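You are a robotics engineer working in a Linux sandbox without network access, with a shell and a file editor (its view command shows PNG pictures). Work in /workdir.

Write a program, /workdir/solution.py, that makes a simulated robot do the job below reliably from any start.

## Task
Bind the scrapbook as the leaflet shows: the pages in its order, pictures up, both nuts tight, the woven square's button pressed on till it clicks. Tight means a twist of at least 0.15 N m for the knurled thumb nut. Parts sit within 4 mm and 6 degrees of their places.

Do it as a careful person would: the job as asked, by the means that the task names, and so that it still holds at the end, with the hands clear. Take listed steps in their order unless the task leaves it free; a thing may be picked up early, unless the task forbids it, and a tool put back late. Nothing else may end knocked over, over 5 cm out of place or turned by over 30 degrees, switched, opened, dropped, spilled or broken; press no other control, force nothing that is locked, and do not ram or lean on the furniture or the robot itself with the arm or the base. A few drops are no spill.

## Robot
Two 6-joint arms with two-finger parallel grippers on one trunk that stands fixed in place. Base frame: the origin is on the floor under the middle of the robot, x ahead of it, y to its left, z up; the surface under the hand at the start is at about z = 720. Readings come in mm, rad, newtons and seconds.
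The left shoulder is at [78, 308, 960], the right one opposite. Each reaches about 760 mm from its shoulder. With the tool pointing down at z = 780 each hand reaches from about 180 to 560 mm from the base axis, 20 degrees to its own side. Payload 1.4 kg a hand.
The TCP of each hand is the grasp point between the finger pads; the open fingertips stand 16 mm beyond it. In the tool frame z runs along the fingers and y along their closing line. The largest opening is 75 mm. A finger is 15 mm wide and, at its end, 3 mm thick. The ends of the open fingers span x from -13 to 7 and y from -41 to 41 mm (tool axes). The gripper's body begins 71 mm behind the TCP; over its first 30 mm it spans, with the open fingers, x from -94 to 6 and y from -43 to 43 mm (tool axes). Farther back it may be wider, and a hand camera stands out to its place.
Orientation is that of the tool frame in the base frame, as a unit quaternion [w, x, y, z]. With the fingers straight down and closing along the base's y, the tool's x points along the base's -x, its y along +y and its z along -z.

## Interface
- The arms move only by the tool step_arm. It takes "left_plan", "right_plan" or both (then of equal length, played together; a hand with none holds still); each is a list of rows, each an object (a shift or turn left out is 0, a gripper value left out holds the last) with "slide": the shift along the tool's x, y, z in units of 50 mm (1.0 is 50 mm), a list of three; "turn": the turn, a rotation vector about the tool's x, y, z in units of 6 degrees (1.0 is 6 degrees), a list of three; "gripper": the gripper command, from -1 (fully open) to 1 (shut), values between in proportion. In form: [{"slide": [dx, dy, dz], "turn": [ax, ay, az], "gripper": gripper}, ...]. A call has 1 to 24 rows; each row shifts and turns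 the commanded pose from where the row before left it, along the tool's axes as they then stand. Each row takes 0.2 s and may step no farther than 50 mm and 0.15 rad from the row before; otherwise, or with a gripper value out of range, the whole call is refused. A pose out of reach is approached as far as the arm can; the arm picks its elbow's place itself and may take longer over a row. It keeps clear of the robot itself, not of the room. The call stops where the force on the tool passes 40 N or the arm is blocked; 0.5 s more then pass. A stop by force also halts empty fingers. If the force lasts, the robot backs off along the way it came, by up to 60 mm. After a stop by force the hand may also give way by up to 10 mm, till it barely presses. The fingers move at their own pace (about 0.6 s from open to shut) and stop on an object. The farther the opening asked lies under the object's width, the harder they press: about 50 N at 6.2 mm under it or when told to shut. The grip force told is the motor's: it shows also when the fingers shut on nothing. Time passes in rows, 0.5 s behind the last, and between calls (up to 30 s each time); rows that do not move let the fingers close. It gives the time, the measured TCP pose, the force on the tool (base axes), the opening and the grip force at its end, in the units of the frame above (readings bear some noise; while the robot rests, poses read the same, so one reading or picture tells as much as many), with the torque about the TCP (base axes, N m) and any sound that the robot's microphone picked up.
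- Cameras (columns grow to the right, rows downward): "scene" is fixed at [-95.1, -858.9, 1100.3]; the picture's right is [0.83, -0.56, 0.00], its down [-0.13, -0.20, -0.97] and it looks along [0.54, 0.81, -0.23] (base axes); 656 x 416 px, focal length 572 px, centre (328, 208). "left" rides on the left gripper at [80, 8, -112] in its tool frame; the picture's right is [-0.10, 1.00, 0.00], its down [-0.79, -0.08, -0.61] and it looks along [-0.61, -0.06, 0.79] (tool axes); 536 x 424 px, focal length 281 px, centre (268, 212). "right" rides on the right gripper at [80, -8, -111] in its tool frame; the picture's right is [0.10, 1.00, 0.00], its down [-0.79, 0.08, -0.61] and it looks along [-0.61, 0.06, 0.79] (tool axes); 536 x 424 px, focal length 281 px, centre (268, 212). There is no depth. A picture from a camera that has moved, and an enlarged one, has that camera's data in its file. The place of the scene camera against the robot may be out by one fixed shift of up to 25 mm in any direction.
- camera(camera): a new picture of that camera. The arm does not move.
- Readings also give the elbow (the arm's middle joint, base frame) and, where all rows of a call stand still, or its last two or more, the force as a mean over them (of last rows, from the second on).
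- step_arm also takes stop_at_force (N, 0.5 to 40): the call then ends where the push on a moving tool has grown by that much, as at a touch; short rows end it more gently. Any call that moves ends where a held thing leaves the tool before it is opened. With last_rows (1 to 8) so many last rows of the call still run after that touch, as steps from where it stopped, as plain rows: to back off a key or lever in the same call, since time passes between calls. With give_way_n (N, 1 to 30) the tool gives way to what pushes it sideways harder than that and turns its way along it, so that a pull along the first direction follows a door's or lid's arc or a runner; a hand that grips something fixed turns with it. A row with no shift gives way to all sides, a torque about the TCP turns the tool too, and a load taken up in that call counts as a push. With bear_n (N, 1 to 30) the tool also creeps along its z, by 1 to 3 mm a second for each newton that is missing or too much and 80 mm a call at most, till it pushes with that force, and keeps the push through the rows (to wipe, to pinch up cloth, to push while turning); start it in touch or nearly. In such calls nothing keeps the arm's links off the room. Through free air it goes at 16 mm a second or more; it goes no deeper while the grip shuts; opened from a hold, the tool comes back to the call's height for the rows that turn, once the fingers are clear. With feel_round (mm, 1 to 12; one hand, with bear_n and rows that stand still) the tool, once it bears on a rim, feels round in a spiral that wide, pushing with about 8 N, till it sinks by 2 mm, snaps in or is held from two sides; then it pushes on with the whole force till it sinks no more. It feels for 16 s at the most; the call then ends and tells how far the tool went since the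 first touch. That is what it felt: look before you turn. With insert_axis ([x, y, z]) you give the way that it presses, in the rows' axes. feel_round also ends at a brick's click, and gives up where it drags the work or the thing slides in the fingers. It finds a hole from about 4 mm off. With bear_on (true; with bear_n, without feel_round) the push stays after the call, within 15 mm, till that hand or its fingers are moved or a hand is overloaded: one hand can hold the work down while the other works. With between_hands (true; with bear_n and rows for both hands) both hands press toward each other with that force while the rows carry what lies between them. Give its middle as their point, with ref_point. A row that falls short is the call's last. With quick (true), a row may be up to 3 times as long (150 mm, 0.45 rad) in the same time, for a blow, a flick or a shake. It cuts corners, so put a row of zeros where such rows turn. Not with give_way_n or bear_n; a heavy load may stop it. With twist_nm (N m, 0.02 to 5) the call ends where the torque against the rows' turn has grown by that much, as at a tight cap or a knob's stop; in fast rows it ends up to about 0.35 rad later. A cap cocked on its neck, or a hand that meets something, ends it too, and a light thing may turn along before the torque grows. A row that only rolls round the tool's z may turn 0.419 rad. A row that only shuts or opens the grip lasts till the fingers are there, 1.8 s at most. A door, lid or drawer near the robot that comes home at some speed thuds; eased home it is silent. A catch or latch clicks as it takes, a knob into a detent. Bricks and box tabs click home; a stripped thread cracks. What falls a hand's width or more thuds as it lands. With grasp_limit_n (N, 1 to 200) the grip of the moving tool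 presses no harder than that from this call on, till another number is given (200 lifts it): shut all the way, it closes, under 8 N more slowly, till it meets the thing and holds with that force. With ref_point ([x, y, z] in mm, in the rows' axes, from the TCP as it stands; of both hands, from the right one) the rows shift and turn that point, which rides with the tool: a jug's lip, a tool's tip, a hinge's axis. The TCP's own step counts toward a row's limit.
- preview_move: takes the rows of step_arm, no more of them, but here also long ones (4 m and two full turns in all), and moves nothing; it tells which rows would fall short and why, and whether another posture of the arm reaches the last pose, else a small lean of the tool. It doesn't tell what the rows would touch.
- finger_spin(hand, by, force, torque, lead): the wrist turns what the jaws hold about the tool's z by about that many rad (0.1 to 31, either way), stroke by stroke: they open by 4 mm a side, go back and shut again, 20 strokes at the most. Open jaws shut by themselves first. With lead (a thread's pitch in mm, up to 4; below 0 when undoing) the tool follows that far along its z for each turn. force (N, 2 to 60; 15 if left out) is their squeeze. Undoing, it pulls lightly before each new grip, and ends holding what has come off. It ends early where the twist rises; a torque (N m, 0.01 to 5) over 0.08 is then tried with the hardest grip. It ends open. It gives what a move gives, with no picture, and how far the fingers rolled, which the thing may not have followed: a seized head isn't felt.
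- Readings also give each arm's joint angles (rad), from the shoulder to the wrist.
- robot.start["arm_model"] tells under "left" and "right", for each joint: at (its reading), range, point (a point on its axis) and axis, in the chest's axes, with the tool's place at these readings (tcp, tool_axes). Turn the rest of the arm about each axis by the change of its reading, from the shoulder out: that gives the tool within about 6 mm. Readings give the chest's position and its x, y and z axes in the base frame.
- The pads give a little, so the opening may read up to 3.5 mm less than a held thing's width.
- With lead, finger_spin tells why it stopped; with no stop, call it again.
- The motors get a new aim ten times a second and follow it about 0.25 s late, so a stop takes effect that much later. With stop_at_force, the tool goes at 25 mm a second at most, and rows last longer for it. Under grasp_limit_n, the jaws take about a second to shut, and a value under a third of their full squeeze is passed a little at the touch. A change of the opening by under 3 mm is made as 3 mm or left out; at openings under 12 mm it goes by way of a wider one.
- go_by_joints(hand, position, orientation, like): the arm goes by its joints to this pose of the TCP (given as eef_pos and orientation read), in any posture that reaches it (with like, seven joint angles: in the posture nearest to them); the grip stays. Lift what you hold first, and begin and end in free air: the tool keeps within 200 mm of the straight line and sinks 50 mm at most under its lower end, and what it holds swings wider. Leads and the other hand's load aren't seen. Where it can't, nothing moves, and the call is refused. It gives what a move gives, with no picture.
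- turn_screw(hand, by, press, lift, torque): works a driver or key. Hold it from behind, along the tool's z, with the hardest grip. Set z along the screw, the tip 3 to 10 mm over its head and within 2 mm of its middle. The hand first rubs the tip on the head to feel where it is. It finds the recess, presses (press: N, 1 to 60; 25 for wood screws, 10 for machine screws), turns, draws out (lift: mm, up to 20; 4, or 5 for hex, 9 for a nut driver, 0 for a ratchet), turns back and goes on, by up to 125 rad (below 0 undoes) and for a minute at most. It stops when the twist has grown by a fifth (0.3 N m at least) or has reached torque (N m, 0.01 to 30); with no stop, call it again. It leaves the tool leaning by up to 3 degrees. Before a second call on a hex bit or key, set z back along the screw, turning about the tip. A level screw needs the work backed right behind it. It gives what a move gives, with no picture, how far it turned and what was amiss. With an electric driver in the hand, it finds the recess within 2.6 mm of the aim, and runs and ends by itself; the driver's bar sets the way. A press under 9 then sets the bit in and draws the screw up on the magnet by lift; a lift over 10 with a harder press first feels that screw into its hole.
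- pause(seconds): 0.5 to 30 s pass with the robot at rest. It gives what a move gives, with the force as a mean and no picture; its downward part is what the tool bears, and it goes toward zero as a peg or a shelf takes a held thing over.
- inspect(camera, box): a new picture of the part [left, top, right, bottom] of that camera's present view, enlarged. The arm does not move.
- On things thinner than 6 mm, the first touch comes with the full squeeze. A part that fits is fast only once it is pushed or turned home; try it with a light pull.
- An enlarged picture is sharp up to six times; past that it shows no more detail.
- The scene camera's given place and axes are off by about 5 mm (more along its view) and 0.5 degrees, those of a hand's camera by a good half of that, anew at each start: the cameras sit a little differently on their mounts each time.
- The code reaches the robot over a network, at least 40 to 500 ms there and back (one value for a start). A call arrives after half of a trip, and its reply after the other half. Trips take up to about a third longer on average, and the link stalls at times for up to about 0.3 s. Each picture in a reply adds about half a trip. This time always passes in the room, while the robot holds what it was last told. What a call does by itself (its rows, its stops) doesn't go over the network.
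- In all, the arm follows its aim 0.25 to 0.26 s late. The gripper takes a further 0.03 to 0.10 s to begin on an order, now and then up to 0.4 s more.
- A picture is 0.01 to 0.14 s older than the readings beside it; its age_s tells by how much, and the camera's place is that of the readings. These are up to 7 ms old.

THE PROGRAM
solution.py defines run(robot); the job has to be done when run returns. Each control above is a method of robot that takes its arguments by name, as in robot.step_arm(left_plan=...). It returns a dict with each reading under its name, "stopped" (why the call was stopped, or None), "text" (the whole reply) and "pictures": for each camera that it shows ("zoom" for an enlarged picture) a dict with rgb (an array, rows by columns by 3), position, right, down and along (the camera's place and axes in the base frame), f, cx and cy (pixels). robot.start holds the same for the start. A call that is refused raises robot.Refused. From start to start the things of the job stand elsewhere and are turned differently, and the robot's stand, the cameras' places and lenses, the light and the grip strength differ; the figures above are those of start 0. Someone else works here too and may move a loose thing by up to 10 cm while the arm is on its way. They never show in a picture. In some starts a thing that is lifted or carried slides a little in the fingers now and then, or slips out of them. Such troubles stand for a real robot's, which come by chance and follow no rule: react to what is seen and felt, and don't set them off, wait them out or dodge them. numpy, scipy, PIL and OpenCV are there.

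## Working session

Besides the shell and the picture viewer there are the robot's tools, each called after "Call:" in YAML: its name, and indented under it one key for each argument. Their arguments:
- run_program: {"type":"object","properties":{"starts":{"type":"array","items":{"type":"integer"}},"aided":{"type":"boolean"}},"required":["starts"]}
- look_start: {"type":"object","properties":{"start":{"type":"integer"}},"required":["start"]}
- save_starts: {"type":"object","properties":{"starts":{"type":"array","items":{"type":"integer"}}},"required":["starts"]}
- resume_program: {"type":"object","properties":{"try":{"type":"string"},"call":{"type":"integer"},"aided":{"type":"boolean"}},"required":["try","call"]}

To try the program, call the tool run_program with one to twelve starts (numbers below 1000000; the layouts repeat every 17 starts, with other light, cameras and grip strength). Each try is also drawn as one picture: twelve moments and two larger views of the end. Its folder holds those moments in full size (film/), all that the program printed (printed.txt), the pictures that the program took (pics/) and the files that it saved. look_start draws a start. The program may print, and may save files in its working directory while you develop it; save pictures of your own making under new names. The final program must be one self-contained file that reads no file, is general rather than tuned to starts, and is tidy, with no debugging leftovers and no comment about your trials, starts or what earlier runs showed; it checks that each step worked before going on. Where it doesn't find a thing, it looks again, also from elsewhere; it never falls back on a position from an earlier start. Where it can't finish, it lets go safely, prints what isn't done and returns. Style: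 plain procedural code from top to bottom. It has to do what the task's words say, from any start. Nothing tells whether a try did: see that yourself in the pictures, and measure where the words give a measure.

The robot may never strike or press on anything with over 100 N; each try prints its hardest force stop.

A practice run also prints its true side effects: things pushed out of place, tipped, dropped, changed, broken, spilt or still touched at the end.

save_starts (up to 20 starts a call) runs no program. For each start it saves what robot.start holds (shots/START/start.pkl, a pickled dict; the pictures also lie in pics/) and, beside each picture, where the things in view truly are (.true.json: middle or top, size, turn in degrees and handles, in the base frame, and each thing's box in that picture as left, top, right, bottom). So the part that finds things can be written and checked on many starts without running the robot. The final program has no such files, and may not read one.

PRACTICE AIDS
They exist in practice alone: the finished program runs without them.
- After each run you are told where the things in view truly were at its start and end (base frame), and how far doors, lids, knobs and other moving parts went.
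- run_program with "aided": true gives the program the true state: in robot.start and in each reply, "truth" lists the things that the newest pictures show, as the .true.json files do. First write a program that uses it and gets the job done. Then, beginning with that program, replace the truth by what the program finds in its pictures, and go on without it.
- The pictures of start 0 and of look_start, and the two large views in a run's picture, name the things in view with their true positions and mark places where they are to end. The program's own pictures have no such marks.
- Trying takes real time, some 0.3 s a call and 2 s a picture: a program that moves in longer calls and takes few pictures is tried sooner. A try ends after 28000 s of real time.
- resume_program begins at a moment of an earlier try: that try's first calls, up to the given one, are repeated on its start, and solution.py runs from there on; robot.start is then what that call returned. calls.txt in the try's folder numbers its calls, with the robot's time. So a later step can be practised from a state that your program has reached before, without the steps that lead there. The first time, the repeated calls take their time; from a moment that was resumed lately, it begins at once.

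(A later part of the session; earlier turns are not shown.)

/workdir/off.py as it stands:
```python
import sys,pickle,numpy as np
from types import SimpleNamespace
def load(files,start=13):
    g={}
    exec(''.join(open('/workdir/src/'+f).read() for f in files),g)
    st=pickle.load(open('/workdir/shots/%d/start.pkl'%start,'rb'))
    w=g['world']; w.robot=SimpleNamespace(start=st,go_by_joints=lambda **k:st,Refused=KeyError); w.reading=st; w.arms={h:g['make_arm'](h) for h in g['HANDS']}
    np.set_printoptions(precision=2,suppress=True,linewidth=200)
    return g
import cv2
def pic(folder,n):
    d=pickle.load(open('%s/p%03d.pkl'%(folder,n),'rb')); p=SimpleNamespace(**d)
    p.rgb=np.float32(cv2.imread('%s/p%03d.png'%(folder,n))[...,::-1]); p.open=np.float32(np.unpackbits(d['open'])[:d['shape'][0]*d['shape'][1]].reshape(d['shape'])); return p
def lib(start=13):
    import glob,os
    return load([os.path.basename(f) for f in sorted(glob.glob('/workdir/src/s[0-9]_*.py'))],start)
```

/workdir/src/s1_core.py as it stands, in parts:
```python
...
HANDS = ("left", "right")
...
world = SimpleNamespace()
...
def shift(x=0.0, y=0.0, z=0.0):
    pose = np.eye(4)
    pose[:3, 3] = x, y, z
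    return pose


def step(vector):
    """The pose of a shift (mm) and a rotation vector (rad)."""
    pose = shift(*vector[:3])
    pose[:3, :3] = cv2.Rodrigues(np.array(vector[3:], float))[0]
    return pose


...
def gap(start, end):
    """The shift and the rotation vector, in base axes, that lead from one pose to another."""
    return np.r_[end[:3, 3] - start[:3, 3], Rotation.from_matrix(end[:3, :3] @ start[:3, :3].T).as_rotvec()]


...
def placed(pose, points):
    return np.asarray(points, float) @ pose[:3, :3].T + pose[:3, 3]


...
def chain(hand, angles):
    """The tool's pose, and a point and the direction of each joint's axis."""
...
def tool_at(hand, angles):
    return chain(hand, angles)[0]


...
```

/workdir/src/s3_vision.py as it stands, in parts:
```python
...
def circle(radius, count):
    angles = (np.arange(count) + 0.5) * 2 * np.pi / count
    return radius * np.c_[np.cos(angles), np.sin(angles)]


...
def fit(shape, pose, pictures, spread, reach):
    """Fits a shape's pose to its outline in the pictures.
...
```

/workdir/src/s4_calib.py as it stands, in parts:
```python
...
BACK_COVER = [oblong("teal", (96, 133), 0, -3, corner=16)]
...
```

Call:
run_program:
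  starts: [0,12,1,8]
  aided: true

```text
start 0: the program ran to its end; ended at 207 s after 101 calls; force stops 0; side effects: none; picture: runs/016_start0/film.png
truly, at the start (base frame, mm): red scrapbook page middle [466.0, -358.0, 797.0], turned 180.0 degrees; spine spacer middle [435.0, 170.0, 735.0], turned -91.0 degrees; orange scrapbook page middle [298.0, -358.0, 797.0], turned 180.0 degrees; spine spacer middle [435.0, 126.0, 735.0], turned -90.0 degrees; yellow scrapbook page middle [382.0, -358.0, 797.0], turned 180.0 degrees; spine spacer middle [435.0, 82.0, 735.0], turned -89.0 degrees; green scrapbook page middle [424.0, -358.0, 797.0], turned -180.0 degrees; spine spacer middle [435.0, 38.0, 735.0], turned -91.0 degrees; purple scrapbook page middle [340.0, -358.0, 797.0], turned -180.0 degrees; spine spacer middle [435.0, -6.0, 735.0], turned -90.0 degrees; scrapbook front cover middle [505.0, -358.0, 792.0], turned 180.0 degrees; woven square middle [320.0, 147.0, 737.0], turned -86.0 degrees; wooden button middle [560.0, 172.0, 725.0], turned -17.0 degrees; knurled thumb nut middle [311.0, -205.0, 726.0], turned 41.0 degrees; yellow bead middle [280.0, -563.0, 727.0], turned 0.0 degrees; yellow bead middle [280.0, -613.0, 727.0], turned 0.0 degrees
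truly, at the end (base frame, mm): red scrapbook page middle [466.0, -358.0, 797.0], turned 180.0 degrees; spine spacer middle [435.0, 170.0, 735.0], turned -91.0 degrees; orange scrapbook page middle [298.0, -358.0, 797.0], turned 180.0 degrees; spine spacer middle [435.0, 126.0, 735.0], turned -90.0 degrees; yellow scrapbook page middle [382.0, -358.0, 797.0], turned 180.0 degrees; spine spacer middle [435.0, 82.0, 735.0], turned -89.0 degrees; green scrapbook page middle [424.0, -358.0, 797.0], turned -180.0 degrees; spine spacer middle [435.0, 38.0, 735.0], turned -91.0 degrees; purple scrapbook page middle [340.0, -358.0, 797.0], turned -180.0 degrees; spine spacer middle [435.0, -6.0, 735.0], turned -90.0 degrees; scrapbook front cover middle [505.0, -358.0, 792.0], turned 180.0 degrees; woven square middle [320.0, 147.0, 737.0], turned -86.0 degrees; wooden button middle [560.0, 172.0, 725.0], turned -17.0 degrees; knurled thumb nut middle [311.0, -205.0, 726.0], turned 41.0 degrees; knurled thumb nut middle [476.0, -212.0, 726.0], turned -25.0 degrees; scrapbook back cover middle [395.0, -133.0, 756.0], turned -90.0 degrees
book True [ 413.44 -124.54  739.  ] 2.9828827567407448
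[ 387.15 -145.91  737.78] -1.735693656279999 rms [1.15 0.8  0.63 1.28 0.88 0.76] 18 cpu 12
left [ 1.02  1.48 -1.1   1.59 -0.78 -5.77] [-0.88 -2.44  1.87] [-3.46 -1.83  1.45] [0.18 0.08 0.35]
right [-0.01 -0.89  0.15  1.83  4.   -2.01] [1.25 2.15 7.01] [ 0.    0.3  -0.96] [-0.02 -0.01 -0.06]
checkpoint cal call 101 pic 55 t 205

start 12: the program ran to its end; ended at 166 s after 100 calls; force stops 0; side effects: none; picture: runs/016_start12/film.png
truly, at the start (base frame, mm): red scrapbook page middle [566.0, -208.0, 797.0], turned 180.0 degrees; spine spacer middle [535.0, 320.0, 735.0], turned -91.0 degrees; orange scrapbook page middle [398.0, -208.0, 797.0], turned 180.0 degrees; spine spacer middle [535.0, 276.0, 735.0], turned -90.0 degrees; yellow scrapbook page middle [482.0, -208.0, 797.0], turned 180.0 degrees; spine spacer middle [535.0, 232.0, 735.0], turned -89.0 degrees; green scrapbook page middle [524.0, -208.0, 797.0], turned -180.0 degrees; spine spacer middle [535.0, 188.0, 735.0], turned -91.0 degrees; purple scrapbook page middle [440.0, -208.0, 797.0], turned -180.0 degrees; spine spacer middle [535.0, 144.0, 735.0], turned -90.0 degrees; scrapbook front cover middle [605.0, -208.0, 792.0], turned 180.0 degrees; woven square middle [416.0, 297.0, 737.0], turned -94.0 degrees; wooden button middle [450.0, 189.0, 725.0], turned 65.0 degrees; knurled thumb nut middle [344.0, 124.0, 726.0], turned 32.0 degrees; knurled thumb nut middle [351.0, -96.0, 726.0], turned 84.0 degrees; yellow bead middle [380.0, -513.0, 727.0], turned 0.0 degrees
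truly, at the end (base frame, mm): red scrapbook page middle [566.0, -208.0, 797.0], turned 180.0 degrees; spine spacer middle [535.0, 320.0, 735.0], turned -91.0 degrees; orange scrapbook page middle [398.0, -208.0, 797.0], turned 180.0 degrees; spine spacer middle [535.0, 276.0, 735.0], turned -90.0 degrees; yellow scrapbook page middle [482.0, -208.0, 797.0], turned 180.0 degrees; spine spacer middle [535.0, 232.0, 735.0], turned -89.0 degrees; green scrapbook page middle [524.0, -208.0, 797.0], turned -180.0 degrees; spine spacer middle [535.0, 188.0, 735.0], turned -91.0 degrees; purple scrapbook page middle [440.0, -208.0, 797.0], turned -180.0 degrees; spine spacer middle [535.0, 144.0, 735.0], turned -90.0 degrees; scrapbook front cover middle [605.0, -208.0, 792.0], turned 180.0 degrees; woven square middle [416.0, 297.0, 737.0], turned -94.0 degrees; wooden button middle [450.0, 189.0, 725.0], turned 65.0 degrees; knurled thumb nut middle [344.0, 124.0, 726.0], turned 32.0 degrees; knurled thumb nut middle [351.0, -96.0, 726.0], turned 84.0 degrees; scrapbook back cover middle [495.0, 17.0, 756.0], turned -90.0 degrees
book True [497.94   2.14 739.  ] -1.5838866325772836
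[490.73  16.96 738.54] 0.0965914296863086 rms [0.87 0.84 0.9  0.84 1.14 0.65] 18 cpu 12
left [-0.   -1.01  0.96  0.74  0.6   1.23] [ 0.81 -0.31  3.72] [-2.27 -2.46  3.1 ] [0.04 0.1  0.15]
right [-0.88 -1.1   1.01  0.92 -1.68 -2.08] [ 1.02 -0.45  3.07] [ 3.31  1.45 -0.05] [-0.04  0.2  -0.05]
checkpoint cal call 100 pic 55 t 166

start 1: the program ran to its end; ended at 171 s after 102 calls; force stops 0; side effects: none; picture: runs/016_start1/film.png
truly, at the start (base frame, mm): red scrapbook page middle [416.0, -308.0, 797.0], turned 180.0 degrees; spine spacer middle [385.0, 220.0, 735.0], turned -91.0 degrees; spine spacer middle [385.0, 176.0, 735.0], turned -90.0 degrees; yellow scrapbook page middle [332.0, -308.0, 797.0], turned -180.0 degrees; spine spacer middle [385.0, 132.0, 735.0], turned -89.0 degrees; green scrapbook page middle [374.0, -308.0, 797.0], turned -180.0 degrees; spine spacer middle [378.0, 81.0, 735.0], turned -92.0 degrees; purple scrapbook page middle [290.0, -308.0, 797.0], turned -180.0 degrees; spine spacer middle [385.0, 44.0, 735.0], turned -90.0 degrees; scrapbook front cover middle [455.0, -308.0, 792.0], turned -180.0 degrees; woven square middle [270.0, 197.0, 737.0], turned -86.0 degrees; wooden button middle [465.0, 230.0, 725.0], turned -165.0 degrees; knurled thumb nut middle [259.0, 16.0, 726.0], turned -52.0 degrees; knurled thumb nut middle [558.0, 247.0, 726.0], turned 136.0 degrees; scrapbook back cover middle [345.0, -83.0, 756.0], turned -90.0 degrees; scrapbook leaflet middle [593.0, -84.0, 853.0], turned -89.0 degrees
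truly, at the end (base frame, mm): red scrapbook page middle [416.0, -308.0, 797.0], turned 180.0 degrees; spine spacer middle [385.0, 220.0, 735.0], turned -91.0 degrees; orange scrapbook page middle [248.0, -308.0, 797.0], turned -180.0 degrees; spine spacer middle [385.0, 176.0, 735.0], turned -90.0 degrees; yellow scrapbook page middle [332.0, -308.0, 797.0], turned -180.0 degrees; spine spacer middle [385.0, 132.0, 735.0], turned -89.0 degrees; green scrapbook page middle [374.0, -308.0, 797.0], turned -180.0 degrees; spine spacer middle [378.0, 81.0, 735.0], turned -92.0 degrees; purple scrapbook page middle [290.0, -308.0, 797.0], turned -180.0 degrees; spine spacer middle [385.0, 44.0, 735.0], turned -90.0 degrees; scrapbook front cover middle [455.0, -308.0, 792.0], turned -180.0 degrees; woven square middle [270.0, 197.0, 737.0], turned -86.0 degrees; wooden button middle [465.0, 230.0, 725.0], turned -165.0 degrees; knurled thumb nut middle [259.0, 16.0, 726.0], turned -52.0 degrees; knurled thumb nut middle [558.0, 247.0, 726.0], turned 136.0 degrees; scrapbook back cover middle [345.0, -83.0, 756.0], turned -90.0 degrees
book True [343.46 -98.44 739.  ] 2.8656400052270494
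[345.53 -76.78 735.46] 0.48694410421600437 rms [0.84 1.08 1.11 1.44 1.07 0.83] 18 cpu 15
left [ 0.36  0.82 -1.29  0.64  3.65 -2.67] [-0.22  3.83  6.22] [-0.28  0.57  2.6 ] [-0.3  -0.17 -0.05]
right [ 0.5   1.09 -0.87  0.32 -0.15 -2.98] [-0.97 -0.11  3.24] [-0.49 -0.58  0.43] [-0.17 -0.19 -0.2 ]
out of reach ["row 6 (row 6: the arm would meet the robot's body; short by 7.0 mm and 0.035 rad)"]
checkpoint cal call 102 pic 54 t 171

start 8: the program ran to its end; ended at 158 s after 100 calls; force stops 0; side effects: none; picture: runs/016_start8/film.png
truly, at the start (base frame, mm): red scrapbook page middle [516.0, -308.0, 797.0], turned 180.0 degrees; spine spacer middle [485.0, 220.0, 735.0], turned -91.0 degrees; orange scrapbook page middle [348.0, -308.0, 797.0], turned 180.0 degrees; spine spacer middle [485.0, 176.0, 735.0], turned -90.0 degrees; yellow scrapbook page middle [432.0, -308.0, 797.0], turned 180.0 degrees; spine spacer middle [485.0, 132.0, 735.0], turned -89.0 degrees; green scrapbook page middle [474.0, -308.0, 797.0], turned -180.0 degrees; spine spacer middle [485.0, 88.0, 735.0], turned -91.0 degrees; purple scrapbook page middle [390.0, -308.0, 797.0], turned -180.0 degrees; spine spacer middle [485.0, 44.0, 735.0], turned -90.0 degrees; scrapbook front cover middle [555.0, -308.0, 792.0], turned 180.0 degrees; woven square middle [370.0, 197.0, 737.0], turned -86.0 degrees; wooden button middle [299.0, 124.0, 725.0], turned -170.0 degrees; knurled thumb nut middle [463.0, 259.0, 726.0], turned 29.0 degrees; knurled thumb nut middle [307.0, -38.0, 726.0], turned -162.0 degrees; yellow bead middle [330.0, -563.0, 727.0], turned 0.0 degrees
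truly, at the end (base frame, mm): red scrapbook page middle [516.0, -308.0, 797.0], turned 180.0 degrees; spine spacer middle [485.0, 220.0, 735.0], turned -91.0 degrees; orange scrapbook page middle [348.0, -308.0, 797.0], turned 180.0 degrees; spine spacer middle [485.0, 176.0, 735.0], turned -90.0 degrees; yellow scrapbook page middle [432.0, -308.0, 797.0], turned 180.0 degrees; spine spacer middle [485.0, 132.0, 735.0], turned -89.0 degrees; green scrapbook page middle [474.0, -308.0, 797.0], turned -180.0 degrees; spine spacer middle [485.0, 88.0, 735.0], turned -91.0 degrees; purple scrapbook page middle [390.0, -308.0, 797.0], turned -180.0 degrees; spine spacer middle [485.0, 44.0, 735.0], turned -90.0 degrees; scrapbook front cover middle [555.0, -308.0, 792.0], turned 180.0 degrees; woven square middle [370.0, 197.0, 737.0], turned -86.0 degrees; wooden button middle [299.0, 124.0, 725.0], turned -170.0 degrees; knurled thumb nut middle [463.0, 259.0, 726.0], turned 29.0 degrees; knurled thumb nut middle [307.0, -38.0, 726.0], turned -162.0 degrees; scrapbook back cover middle [445.0, -83.0, 756.0], turned -90.0 degrees
book True [442.42 -98.62 739.  ] -1.6068166249349254
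[447.6  -75.79 739.66] 0.8952744924147327 rms [0.52 0.77 0.64 0.75 1.09 0.52] 18 cpu 12
left [-1.82 -0.61  0.63  1.23 -1.07 -0.09] [ 0.76 -0.15  2.66] [-1.14 -1.15  1.82] [0.01 0.07 0.11]
right [ 0.34 -1.31  0.73 -2.12 -1.47 -2.01] [1.12 0.65 3.84] [1.95 3.22 1.83] [ 0.24 -0.02 -0.18]
checkpoint cal call 100 pic 56 t 158
```

```bash
cd /workdir && cat >> off.py <<'E'
def state(g,folder,name='cal'):
    d,start,_,_=pickle.load(open('%s/ck_%s.pkl'%(folder,name),'rb')); vars(g['world']).update(d); g['world'].robot=SimpleNamespace(start=start); return g['world']
def overlay(g,p,shape,pose,reach=1.0,im=None):
    im=np.uint8(np.clip(p.rgb,0,255))[...,::-1].copy() if im is None else im
    for part in shape:
        P,A,F,C=g['trace'](part,pose,p,reach)
        for u,v,c in zip(g['project'](p,P),g['project'](p,P+A*F[:,None]),C):
            cv2.circle(im,tuple(np.int32((u-.5)*16).tolist()),12,(255,255,255),-1,cv2.LINE_AA,4)
            if c>.3: cv2.circle(im,tuple(np.int32((v-.5)*16).tolist()),12,(0,0,255),-1,cv2.LINE_AA,4)
    return im
E
cat > an4.py <<'E'
from off import *
g=lib(); globals().update(g)
TR={0:(395,-133),12:(495,17),1:(345,-83),8:(445,-83)}
D=[]
for s,b in TR.items():
    w=state(g,'runs/016_start%d'%s)
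    for h in HANDS: D.append((s,h,w.arms,shift(*b,739),[x for x in w.sightings if x[0]==h]))
def moments(h,q):
    pose,points,axes=chain(h,q)
    masses=np.array([(points[1]+points[2])/2,(points[2]+points[3])/2,placed(pose,[-30,0,-100])])
    return np.array([np.cross(masses[min(max(i-1,0),2):]-points[i],[0,0,-0.012]).sum(0)@axes[i] for i in range(6)])
for name in ('base','flex6','gain','lens','backl','sin','basepos'):
  out=[];X=[]
  for s,h,arms,B,S in D:
    world.arms=arms; M=[moments(h,x[1]) for x in S]; qm=np.mean([x[1] for x in S],0)
    def f(v):
        r=[]
        for (hh,q,seen),m in zip(S,M):
            qq=q+v[:6]*.04+np.r_[0,v[6:9]*.004,0,0]*m; e=v[15:]; seen=seen.copy(); Bs=np.eye(4)
            if name=='flex6': qq=qq+e*.01*m*[0,0,0,0,1,1]
            if name=='gain': qq=qq+e*.01*(q-qm)
            if name=='sin': qq=qq+e*.01*np.sin(2*q)
            if name=='backl': qq=qq+e*.005*np.tanh(m/0.05)*[0,0,0,0,1,1]
            if name=='lens': seen[:3,3]*=1+e[0]*.01
            if name=='basepos': Bs=step(e*[3,3,3,.01,.01,.01])
            r.append(gap(B,Bs@tool_at(h,qq)@arms[h].mount@step(v[9:15]*[2.5,2.5,2.5,.006,.006,.006])@seen)/[.8,.8,.8,.005,.005,.004])
        return np.r_[np.ravel(r),v]
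    r=least_squares(f,np.zeros(21)); out.append(2*r.cost); X.append(r.x)
  print(name,np.round(out),round(sum(out)))
  if name in('base','gain','lens','flex6'): print(np.array(X)[:,6:9] if name=='base' else np.array(X)[:,15:])
w=state(g,'runs/016_start0'); ims=[]
for n in (3,5,7,9,21,23):
    p=pic('runs/016_start0',n); B,sh=fit(BACK_COVER,w.book,[p],(5,5,5,2,2,2),4); ims.append(overlay(g,p,BACK_COVER,B)); print(n,sh,p.f)
print([t for t in p.truth if 'back' in t['name'] or 'leaf' in t['name']])
ims=[cv2.resize(i,(536,424)) for i in ims]
cv2.imwrite('/tmp/m.png',np.vstack([np.hstack(ims[:3]),np.hstack(ims[3:])]))
E
python3 an4.py
```

```text
base [ 70. 217.  61.  55. 115.  64.  45.  52.] 680
[[-0.02 -0.34  0.35]
 [-0.71 -0.64  2.05]
 [-0.01 -0.62  1.44]
 [ 0.07 -0.6   1.53]
 [-0.26  0.18  2.23]
 [ 0.1  -0.19  0.95]
 [ 0.02 -0.26  1.18]
 [ 0.65  0.36  0.18]]
flex6 [ 67. 152.  57.  52. 108.  64.  41.  46.] 585
[[-0.   -0.   -0.    0.    0.62  0.28]
 [ 0.   -0.    0.    0.   -2.6   0.18]
 [-0.    0.   -0.   -0.   -0.62  0.06]
 [ 0.    0.   -0.    0.   -0.62 -0.13]
 [ 0.    0.   -0.   -0.   -0.89  0.21]
 [ 0.    0.    0.   -0.   -0.17  0.53]
 [ 0.   -0.    0.   -0.   -0.62 -0.22]
 [ 0.    0.   -0.   -0.    0.74  0.57]]
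gain [ 62. 100.  43.  46.  76.  60.  34.  42.] 463
[[ 0.35 -0.25  0.52 -0.57 -0.48 -0.14]
 [-0.97 -0.53  1.71  1.33  1.39 -0.07]
 [-0.72  0.36  0.4   0.03  0.42  0.03]
 [-0.48  0.52  0.31 -0.2   0.21 -0.  ]
 [-0.9  -0.02  0.65 -0.66  0.2  -0.03]
 [-0.35  0.24  0.42  0.39 -0.04 -0.06]
 [-0.26  0.16  0.46 -0.29  0.42  0.11]
 [-0.45  0.49 -0.58 -0.14 -0.54  0.04]]
lens [ 66. 206.  60.  55. 113.  61.  45.  50.] 658
[[-0.79  0.    0.    0.    0.    0.  ]
 [ 1.41  0.    0.    0.    0.    0.  ]
 [ 0.43  0.    0.    0.    0.    0.  ]
 [ 0.17  0.    0.    0.    0.    0.  ]
 [ 0.52  0.    0.    0.    0.    0.  ]
 [-0.64  0.    0.    0.    0.    0.  ]
 [-0.02  0.    0.    0.    0.    0.  ]
 [-0.59  0.    0.    0.    0.    0.  ]]
backl [ 60. 174.  61.  53. 115.  62.  42.  45.] 611
sin [ 60. 113.  49.  48.  87.  57.  33.  41.] 488
basepos [51. 51. 40. 36. 44. 48. 32. 28.] 330
3 0.3282442748091603 821.5
5 0.5153846153846153 772.2
7 0.5769230769230769 1038.4
9 0.18461538461538463 860.4
21 0.4496124031007752 280.9
23 0.8538461538461538 280.9
[{'name': 'scrapbook back cover', 'centre': [395.0, -133.0, 756.0], 'size': [133.0, 96.0, 42.0], 'yaw': -90.0, 'tilt': 0, 'foot_top_z': [735.0, 777.0]}]
```

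View /tmp/m.png

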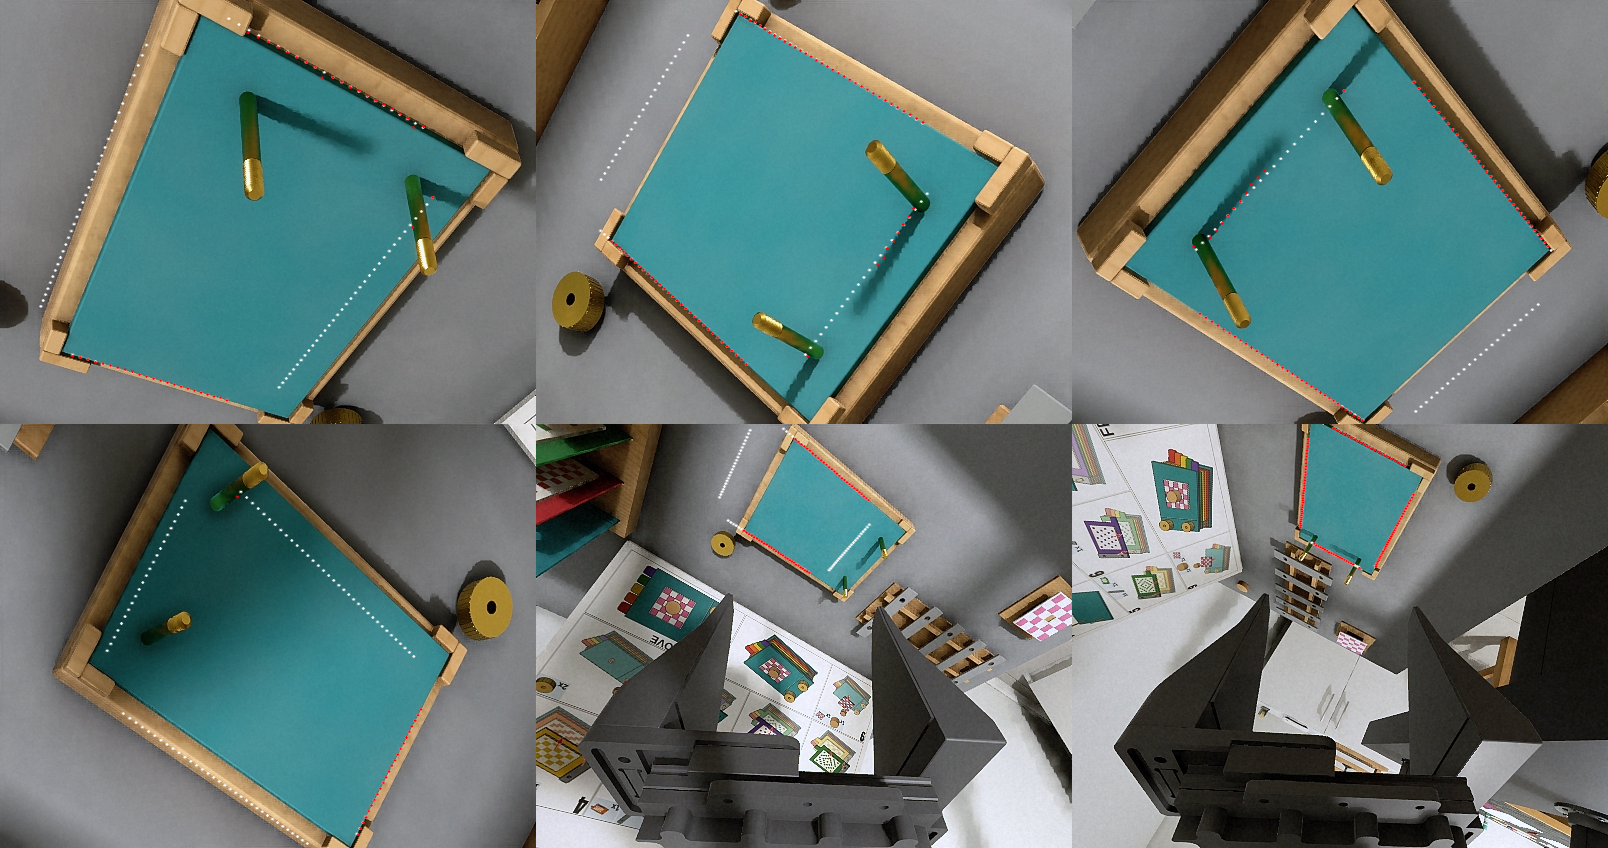

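```bash
cd /workdir && ls && ls runs | tail -5 && cat src/s1_core.py
```

```text
__pycache__
an1.py
an2.py
an3.py
an4.py
base.py
ed.py
kin.py
mk.sh
mont.py
obs1.pkl
off.py
pics
plot.py
runs
search1.py
search2.py
search3.py
shots
solution.py
src
start0
t1.py
t2.py
x1.py
x2.py
x3.py
x4.py
x5.py
x6.py
015_start0
016_start0
016_start1
016_start12
016_start8
"""Binds the scrapbook: pages and spacers, front cover, two nuts, woven square, button.

Lengths are in mm. Poses are 4 x 4 matrices in the base frame unless named otherwise. The book's frame
lies in the middle of the back cover's upper face, with y toward the spine and z up.
"""
from itertools import product
from types import SimpleNamespace

import cv2
import numpy as np
from numpy.linalg import inv, norm
from scipy.optimize import least_squares
from scipy.spatial.transform import Rotation

HANDS = ("left", "right")
OTHER = {"left": "right", "right": "left"}
JOINTS = [0, 1, 3, 4, 5, 6]
DOWN = np.diag([-1.0, 1.0, -1.0, 1.0])
FULL_OPENING = 75.0
FRICTION = np.array([0.005, 0.014, 0.007, 0.005, 0.009, 0.007])  # rad that a moving joint trails its aim
LEVER = np.array([450.0, 450.0, 350.0, 250.0, 200.0, 100.0])  # mm at the tool for a rad at the joint
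STRAIGHT_ELBOW = 0.24

world = SimpleNamespace()


# ---------------------------------------------------------------- geometry

def shift(x=0.0, y=0.0, z=0.0):
    pose = np.eye(4)
    pose[:3, 3] = x, y, z
    return pose


def step(vector):
    """The pose of a shift (mm) and a rotation vector (rad)."""
    pose = shift(*vector[:3])
    pose[:3, :3] = cv2.Rodrigues(np.array(vector[3:], float))[0]
    return pose


def turn(x=0.0, y=0.0, z=0.0):
    """The pose of a rotation vector in degrees."""
    return step([0, 0, 0, *np.radians([x, y, z])])


def gap(start, end):
    """The shift and the rotation vector, in base axes, that lead from one pose to another."""
    return np.r_[end[:3, 3] - start[:3, 3], Rotation.from_matrix(end[:3, :3] @ start[:3, :3].T).as_rotvec()]


def moved(pose, vector):
    """A pose after a shift and a turn about its own origin, both in base axes."""
    result = step(vector) @ pose
    result[:3, 3] = pose[:3, 3] + vector[:3]
    return result


def placed(pose, points):
    return np.asarray(points, float) @ pose[:3, :3].T + pose[:3, 3]


def heading(pose):
    return np.degrees(np.arctan2(pose[1, 0], pose[0, 0]))


# ---------------------------------------------------------------- kinematics

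def read_tool(hand):
    w, x, y, z = world.reading[hand + "_orientation"]
    pose = shift(*world.reading[hand + "_eef_pos"])
    pose[:3, :3] = Rotation.from_quat([x, y, z, w]).as_matrix()
    return pose


def read_camera(picture):
    pose = shift(*picture["position"])
    axes = np.column_stack([picture["right"], picture["down"], picture["along"]])
    pose[:3, :3] = Rotation.from_matrix(axes).as_matrix()
    return pose


def make_arm(hand):
    model = world.robot.start["arm_model"][hand]
    chest = np.array(world.robot.start["chest position"])
    axes = np.array(model["axis"])[JOINTS]
    tool = shift(*(chest + model["tcp"]))
    tool[:3, :3] = Rotation.from_matrix(np.array(model["tool_axes"]).T).as_matrix()
    at = np.array(model["at"])[JOINTS]
    return SimpleNamespace(
        at=at, limits=np.array(model["range"])[JOINTS], axes=axes / norm(axes, axis=1)[:, None],
        points=chest + np.array(model["point"])[JOINTS], tool=tool,
        mount=inv(tool) @ read_camera(world.robot.start["pictures"][hand]),
        errors=np.zeros(15), aim=at.copy(), way=np.zeros(6), sag=np.zeros(6), friction=FRICTION.copy(),
        opening=FULL_OPENING, load=None, balance=np.ones(3))


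def chain(hand, angles):
    """The tool's pose, and a point and the direction of each joint's axis."""
    arm = world.arms[hand]
    pose, link = np.eye(4), np.eye(4)
    points, axes = np.empty((6, 3)), np.empty((6, 3))
    for i in range(6):
        points[i] = pose[:3, :3] @ arm.points[i] + pose[:3, 3]
        axes[i] = pose[:3, :3] @ arm.axes[i]
        link[:3, :3] = cv2.Rodrigues(arm.axes[i] * (angles[i] - arm.at[i]))[0]
        link[:3, 3] = arm.points[i] - link[:3, :3] @ arm.points[i]
        pose = pose @ link
    return pose @ arm.tool, points, axes


def tool_at(hand, angles):
    return chain(hand, angles)[0]


def jacobian(hand, angles):
    pose, points, axes = chain(hand, angles)
    return pose, np.vstack([np.cross(axes, pose[:3, 3] - points).T, axes.T])


def solve(hand, pose, seed=None, nearest=False):
    """The joint angles that bring the tool to a pose; out of reach the nearest ones, or None."""
    arm = world.arms[hand]
    if seed is None:
        toward = placed(pose, [-44, 0, -166]) - arm.points[0]
        seed = [np.arctan2(toward[1], toward[0]) * arm.axes[0, 2], 0.7, 1.6, 0.5, 1.57, 0.0]
    angles, weight = np.array(seed, float), np.array([1, 1, 1, 200, 200, 200.0])
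    for _ in range(30):
        now, slope = jacobian(hand, angles)
        error, slope = gap(now, pose) * weight, slope * weight[:, None]
        if norm(error) < 0.02:
            return angles
        change = np.linalg.solve(slope.T @ slope + 20 * np.eye(6), slope.T @ error)
        angles = angles + change * min(1, 0.5 / np.abs(change).max())
        angles[2] = max(angles[2], STRAIGHT_ELBOW + 0.1)
    return angles if nearest else None


def joint_errors(hand, angles, errors=None):
    """How far the joints truly stand from their readings: fixed offsets, and give under the arm's weight."""
    errors = world.arms[hand].errors if errors is None else errors
    pose, points, axes = chain(hand, angles)
    masses = np.array([(points[1] + points[2]) / 2, (points[2] + points[3]) / 2, placed(pose, [-44, 0, -150])])
    moments = [np.cross(masses[i:] - points[i + 1], [0, 0, -0.012]).sum(0) @ axes[i + 1] for i in range(3)]
    return errors[:6] + np.r_[0, errors[6:9] * moments, 0, 0]


def motor_angles(hand):
    return solve(hand, read_tool(hand), np.array(world.reading[hand + "_joint angles"])[JOINTS], True)


def joints(hand):
    """The true joint angles now."""
    angles = motor_angles(hand)
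    return angles + joint_errors(hand, angles)


def tool(hand):
    """The true pose of the tool now."""
    return tool_at(hand, joints(hand))


def as_read(hand, angles):
    """The readings at which the joints truly stand at these angles."""
    return angles - joint_errors(hand, angles - joint_errors(hand, angles))


# ---------------------------------------------------------------- moving

def aim_here(hand):
    """Makes the present pose the commanded one, from which later rows count."""
    reading = world.reading
    world.arms[hand].aim = motor_angles(hand)
    try:
        world.reading = world.robot.go_by_joints(hand=hand, position=reading[hand + "_eef_pos"],
                                                 orientation=reading[hand + "_orientation"],
                                                 like=reading[hand + "_joint angles"])
    except world.robot.Refused:
        pass


def send(hand, aims, opening=None, **options):
    """Plays motor aims as rows. False if the robot stopped the move."""
    arm = world.arms[hand]
    rows, reached = [], []
    before = arm.aim
    for aim in np.clip(aims, arm.limits[:, 0] + 0.015, arm.limits[:, 1] - 0.015):
        size = gap(tool_at(hand, before), tool_at(hand, aim))
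        parts = int(max(norm(size[:3]) / 45, norm(size[3:]) / 0.135)) + 1
        for part in np.linspace(before, aim, parts + 1)[1:]:
            change = gap(np.eye(4), inv(tool_at(hand, before)) @ tool_at(hand, part))
            rows.append({"slide": list(change[:3] / 50), "turn": list(np.degrees(change[3:]) / 6)})
            reached.append(part)
            before = part
    if opening is not None:
        rows[0]["gripper"] = 1 - 2 * opening / FULL_OPENING
        arm.opening = opening
    for first in range(0, len(rows), 24):
        world.reading = world.robot.step_arm(**{hand + "_plan": rows[first:first + 24]}, **options)
        if world.reading["stopped"]:
            print("stopped:", world.reading["stopped"])
            for name in HANDS:
                world.arms[name].aim = motor_angles(name)
            return False
        if any("out of reach" in name for name in world.reading):
            print("out of reach", [v for k, v in world.reading.items() if "out of reach" in k])
            aim_here(hand)
            return False
        arm.aim = reached[first:first + 24][-1]
    return True


def follow(hand, path, **options):
    """Runs through true joint angles. A moving joint's aim leads it by what friction holds it back."""
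    arm = world.arms[hand]
    aims, before, arm.way = [], joints(hand), np.zeros(6)
    for angles in path:
        moving = np.abs(angles - before) * LEVER > 0.25
        arm.way = np.where(moving, np.sign(angles - before), arm.way)
        before = np.where(moving, angles, before)
        aims.append(as_read(hand, before) + arm.sag + arm.way * arm.friction)
    return send(hand, aims, **options)


def settle(hand, angles, within, rounds=5):
    """Nudges the joints in free air till the tool is within so many mm of their pose, and learns their friction."""
    arm = world.arms[hand]
    for left in range(rounds, -1, -1):
        now = joints(hand)
        error = np.clip(angles - now, -0.01, 0.01) * np.abs(arm.way)
        arm.friction = np.clip(arm.friction + 0.15 * arm.way * error, 0.4 * FRICTION, 2.5 * FRICTION)
        arm.sag = np.clip(arm.sag + 0.25 * error, -0.025, 0.025)
        miss = gap(tool_at(hand, now), tool_at(hand, angles))
        if max(norm(miss[:3]), 100 * norm(miss[3:])) < within or not left or not follow(hand, [angles]):
            return


def eased(count):
    """Shares of a way, one a row, that start and end gently."""
    share = np.arange(1, count + 1) / count
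    return 0.35 * share + 0.65 * (1 - np.cos(np.pi * share)) / 2


def line(hand, start, pose, pace):
    """Joint angles along the straight way from the angles `start` to a pose, or None."""
    begin = tool_at(hand, start)
    way = gap(begin, pose)
    path = [start]
    for share in eased(int(max(norm(way[:3]), 250 * norm(way[3:])) / pace) + 1):
        path.append(solve(hand, moved(begin, way * share), path[-1]))
        if path[-1] is None:
            return None
    return path[1:]


def glide(hand, pose, pace=12.0, within=None, **options):
    """Moves the tool straight to a pose, by about `pace` mm a row."""
    path = line(hand, joints(hand), pose, pace)
    if path is None or not follow(hand, path, **options):
        return False
    if within:
        settle(hand, path[-1], within)
    return True


def grip(hand, opening, force=200):
    """Moves the fingers alone and gives the opening that they come to."""
    send(hand, [world.arms[hand].aim] * 3, opening, grasp_limit_n=force)
    return width(hand)


def width(hand):
    return world.reading[hand + "_grip_width"]
```

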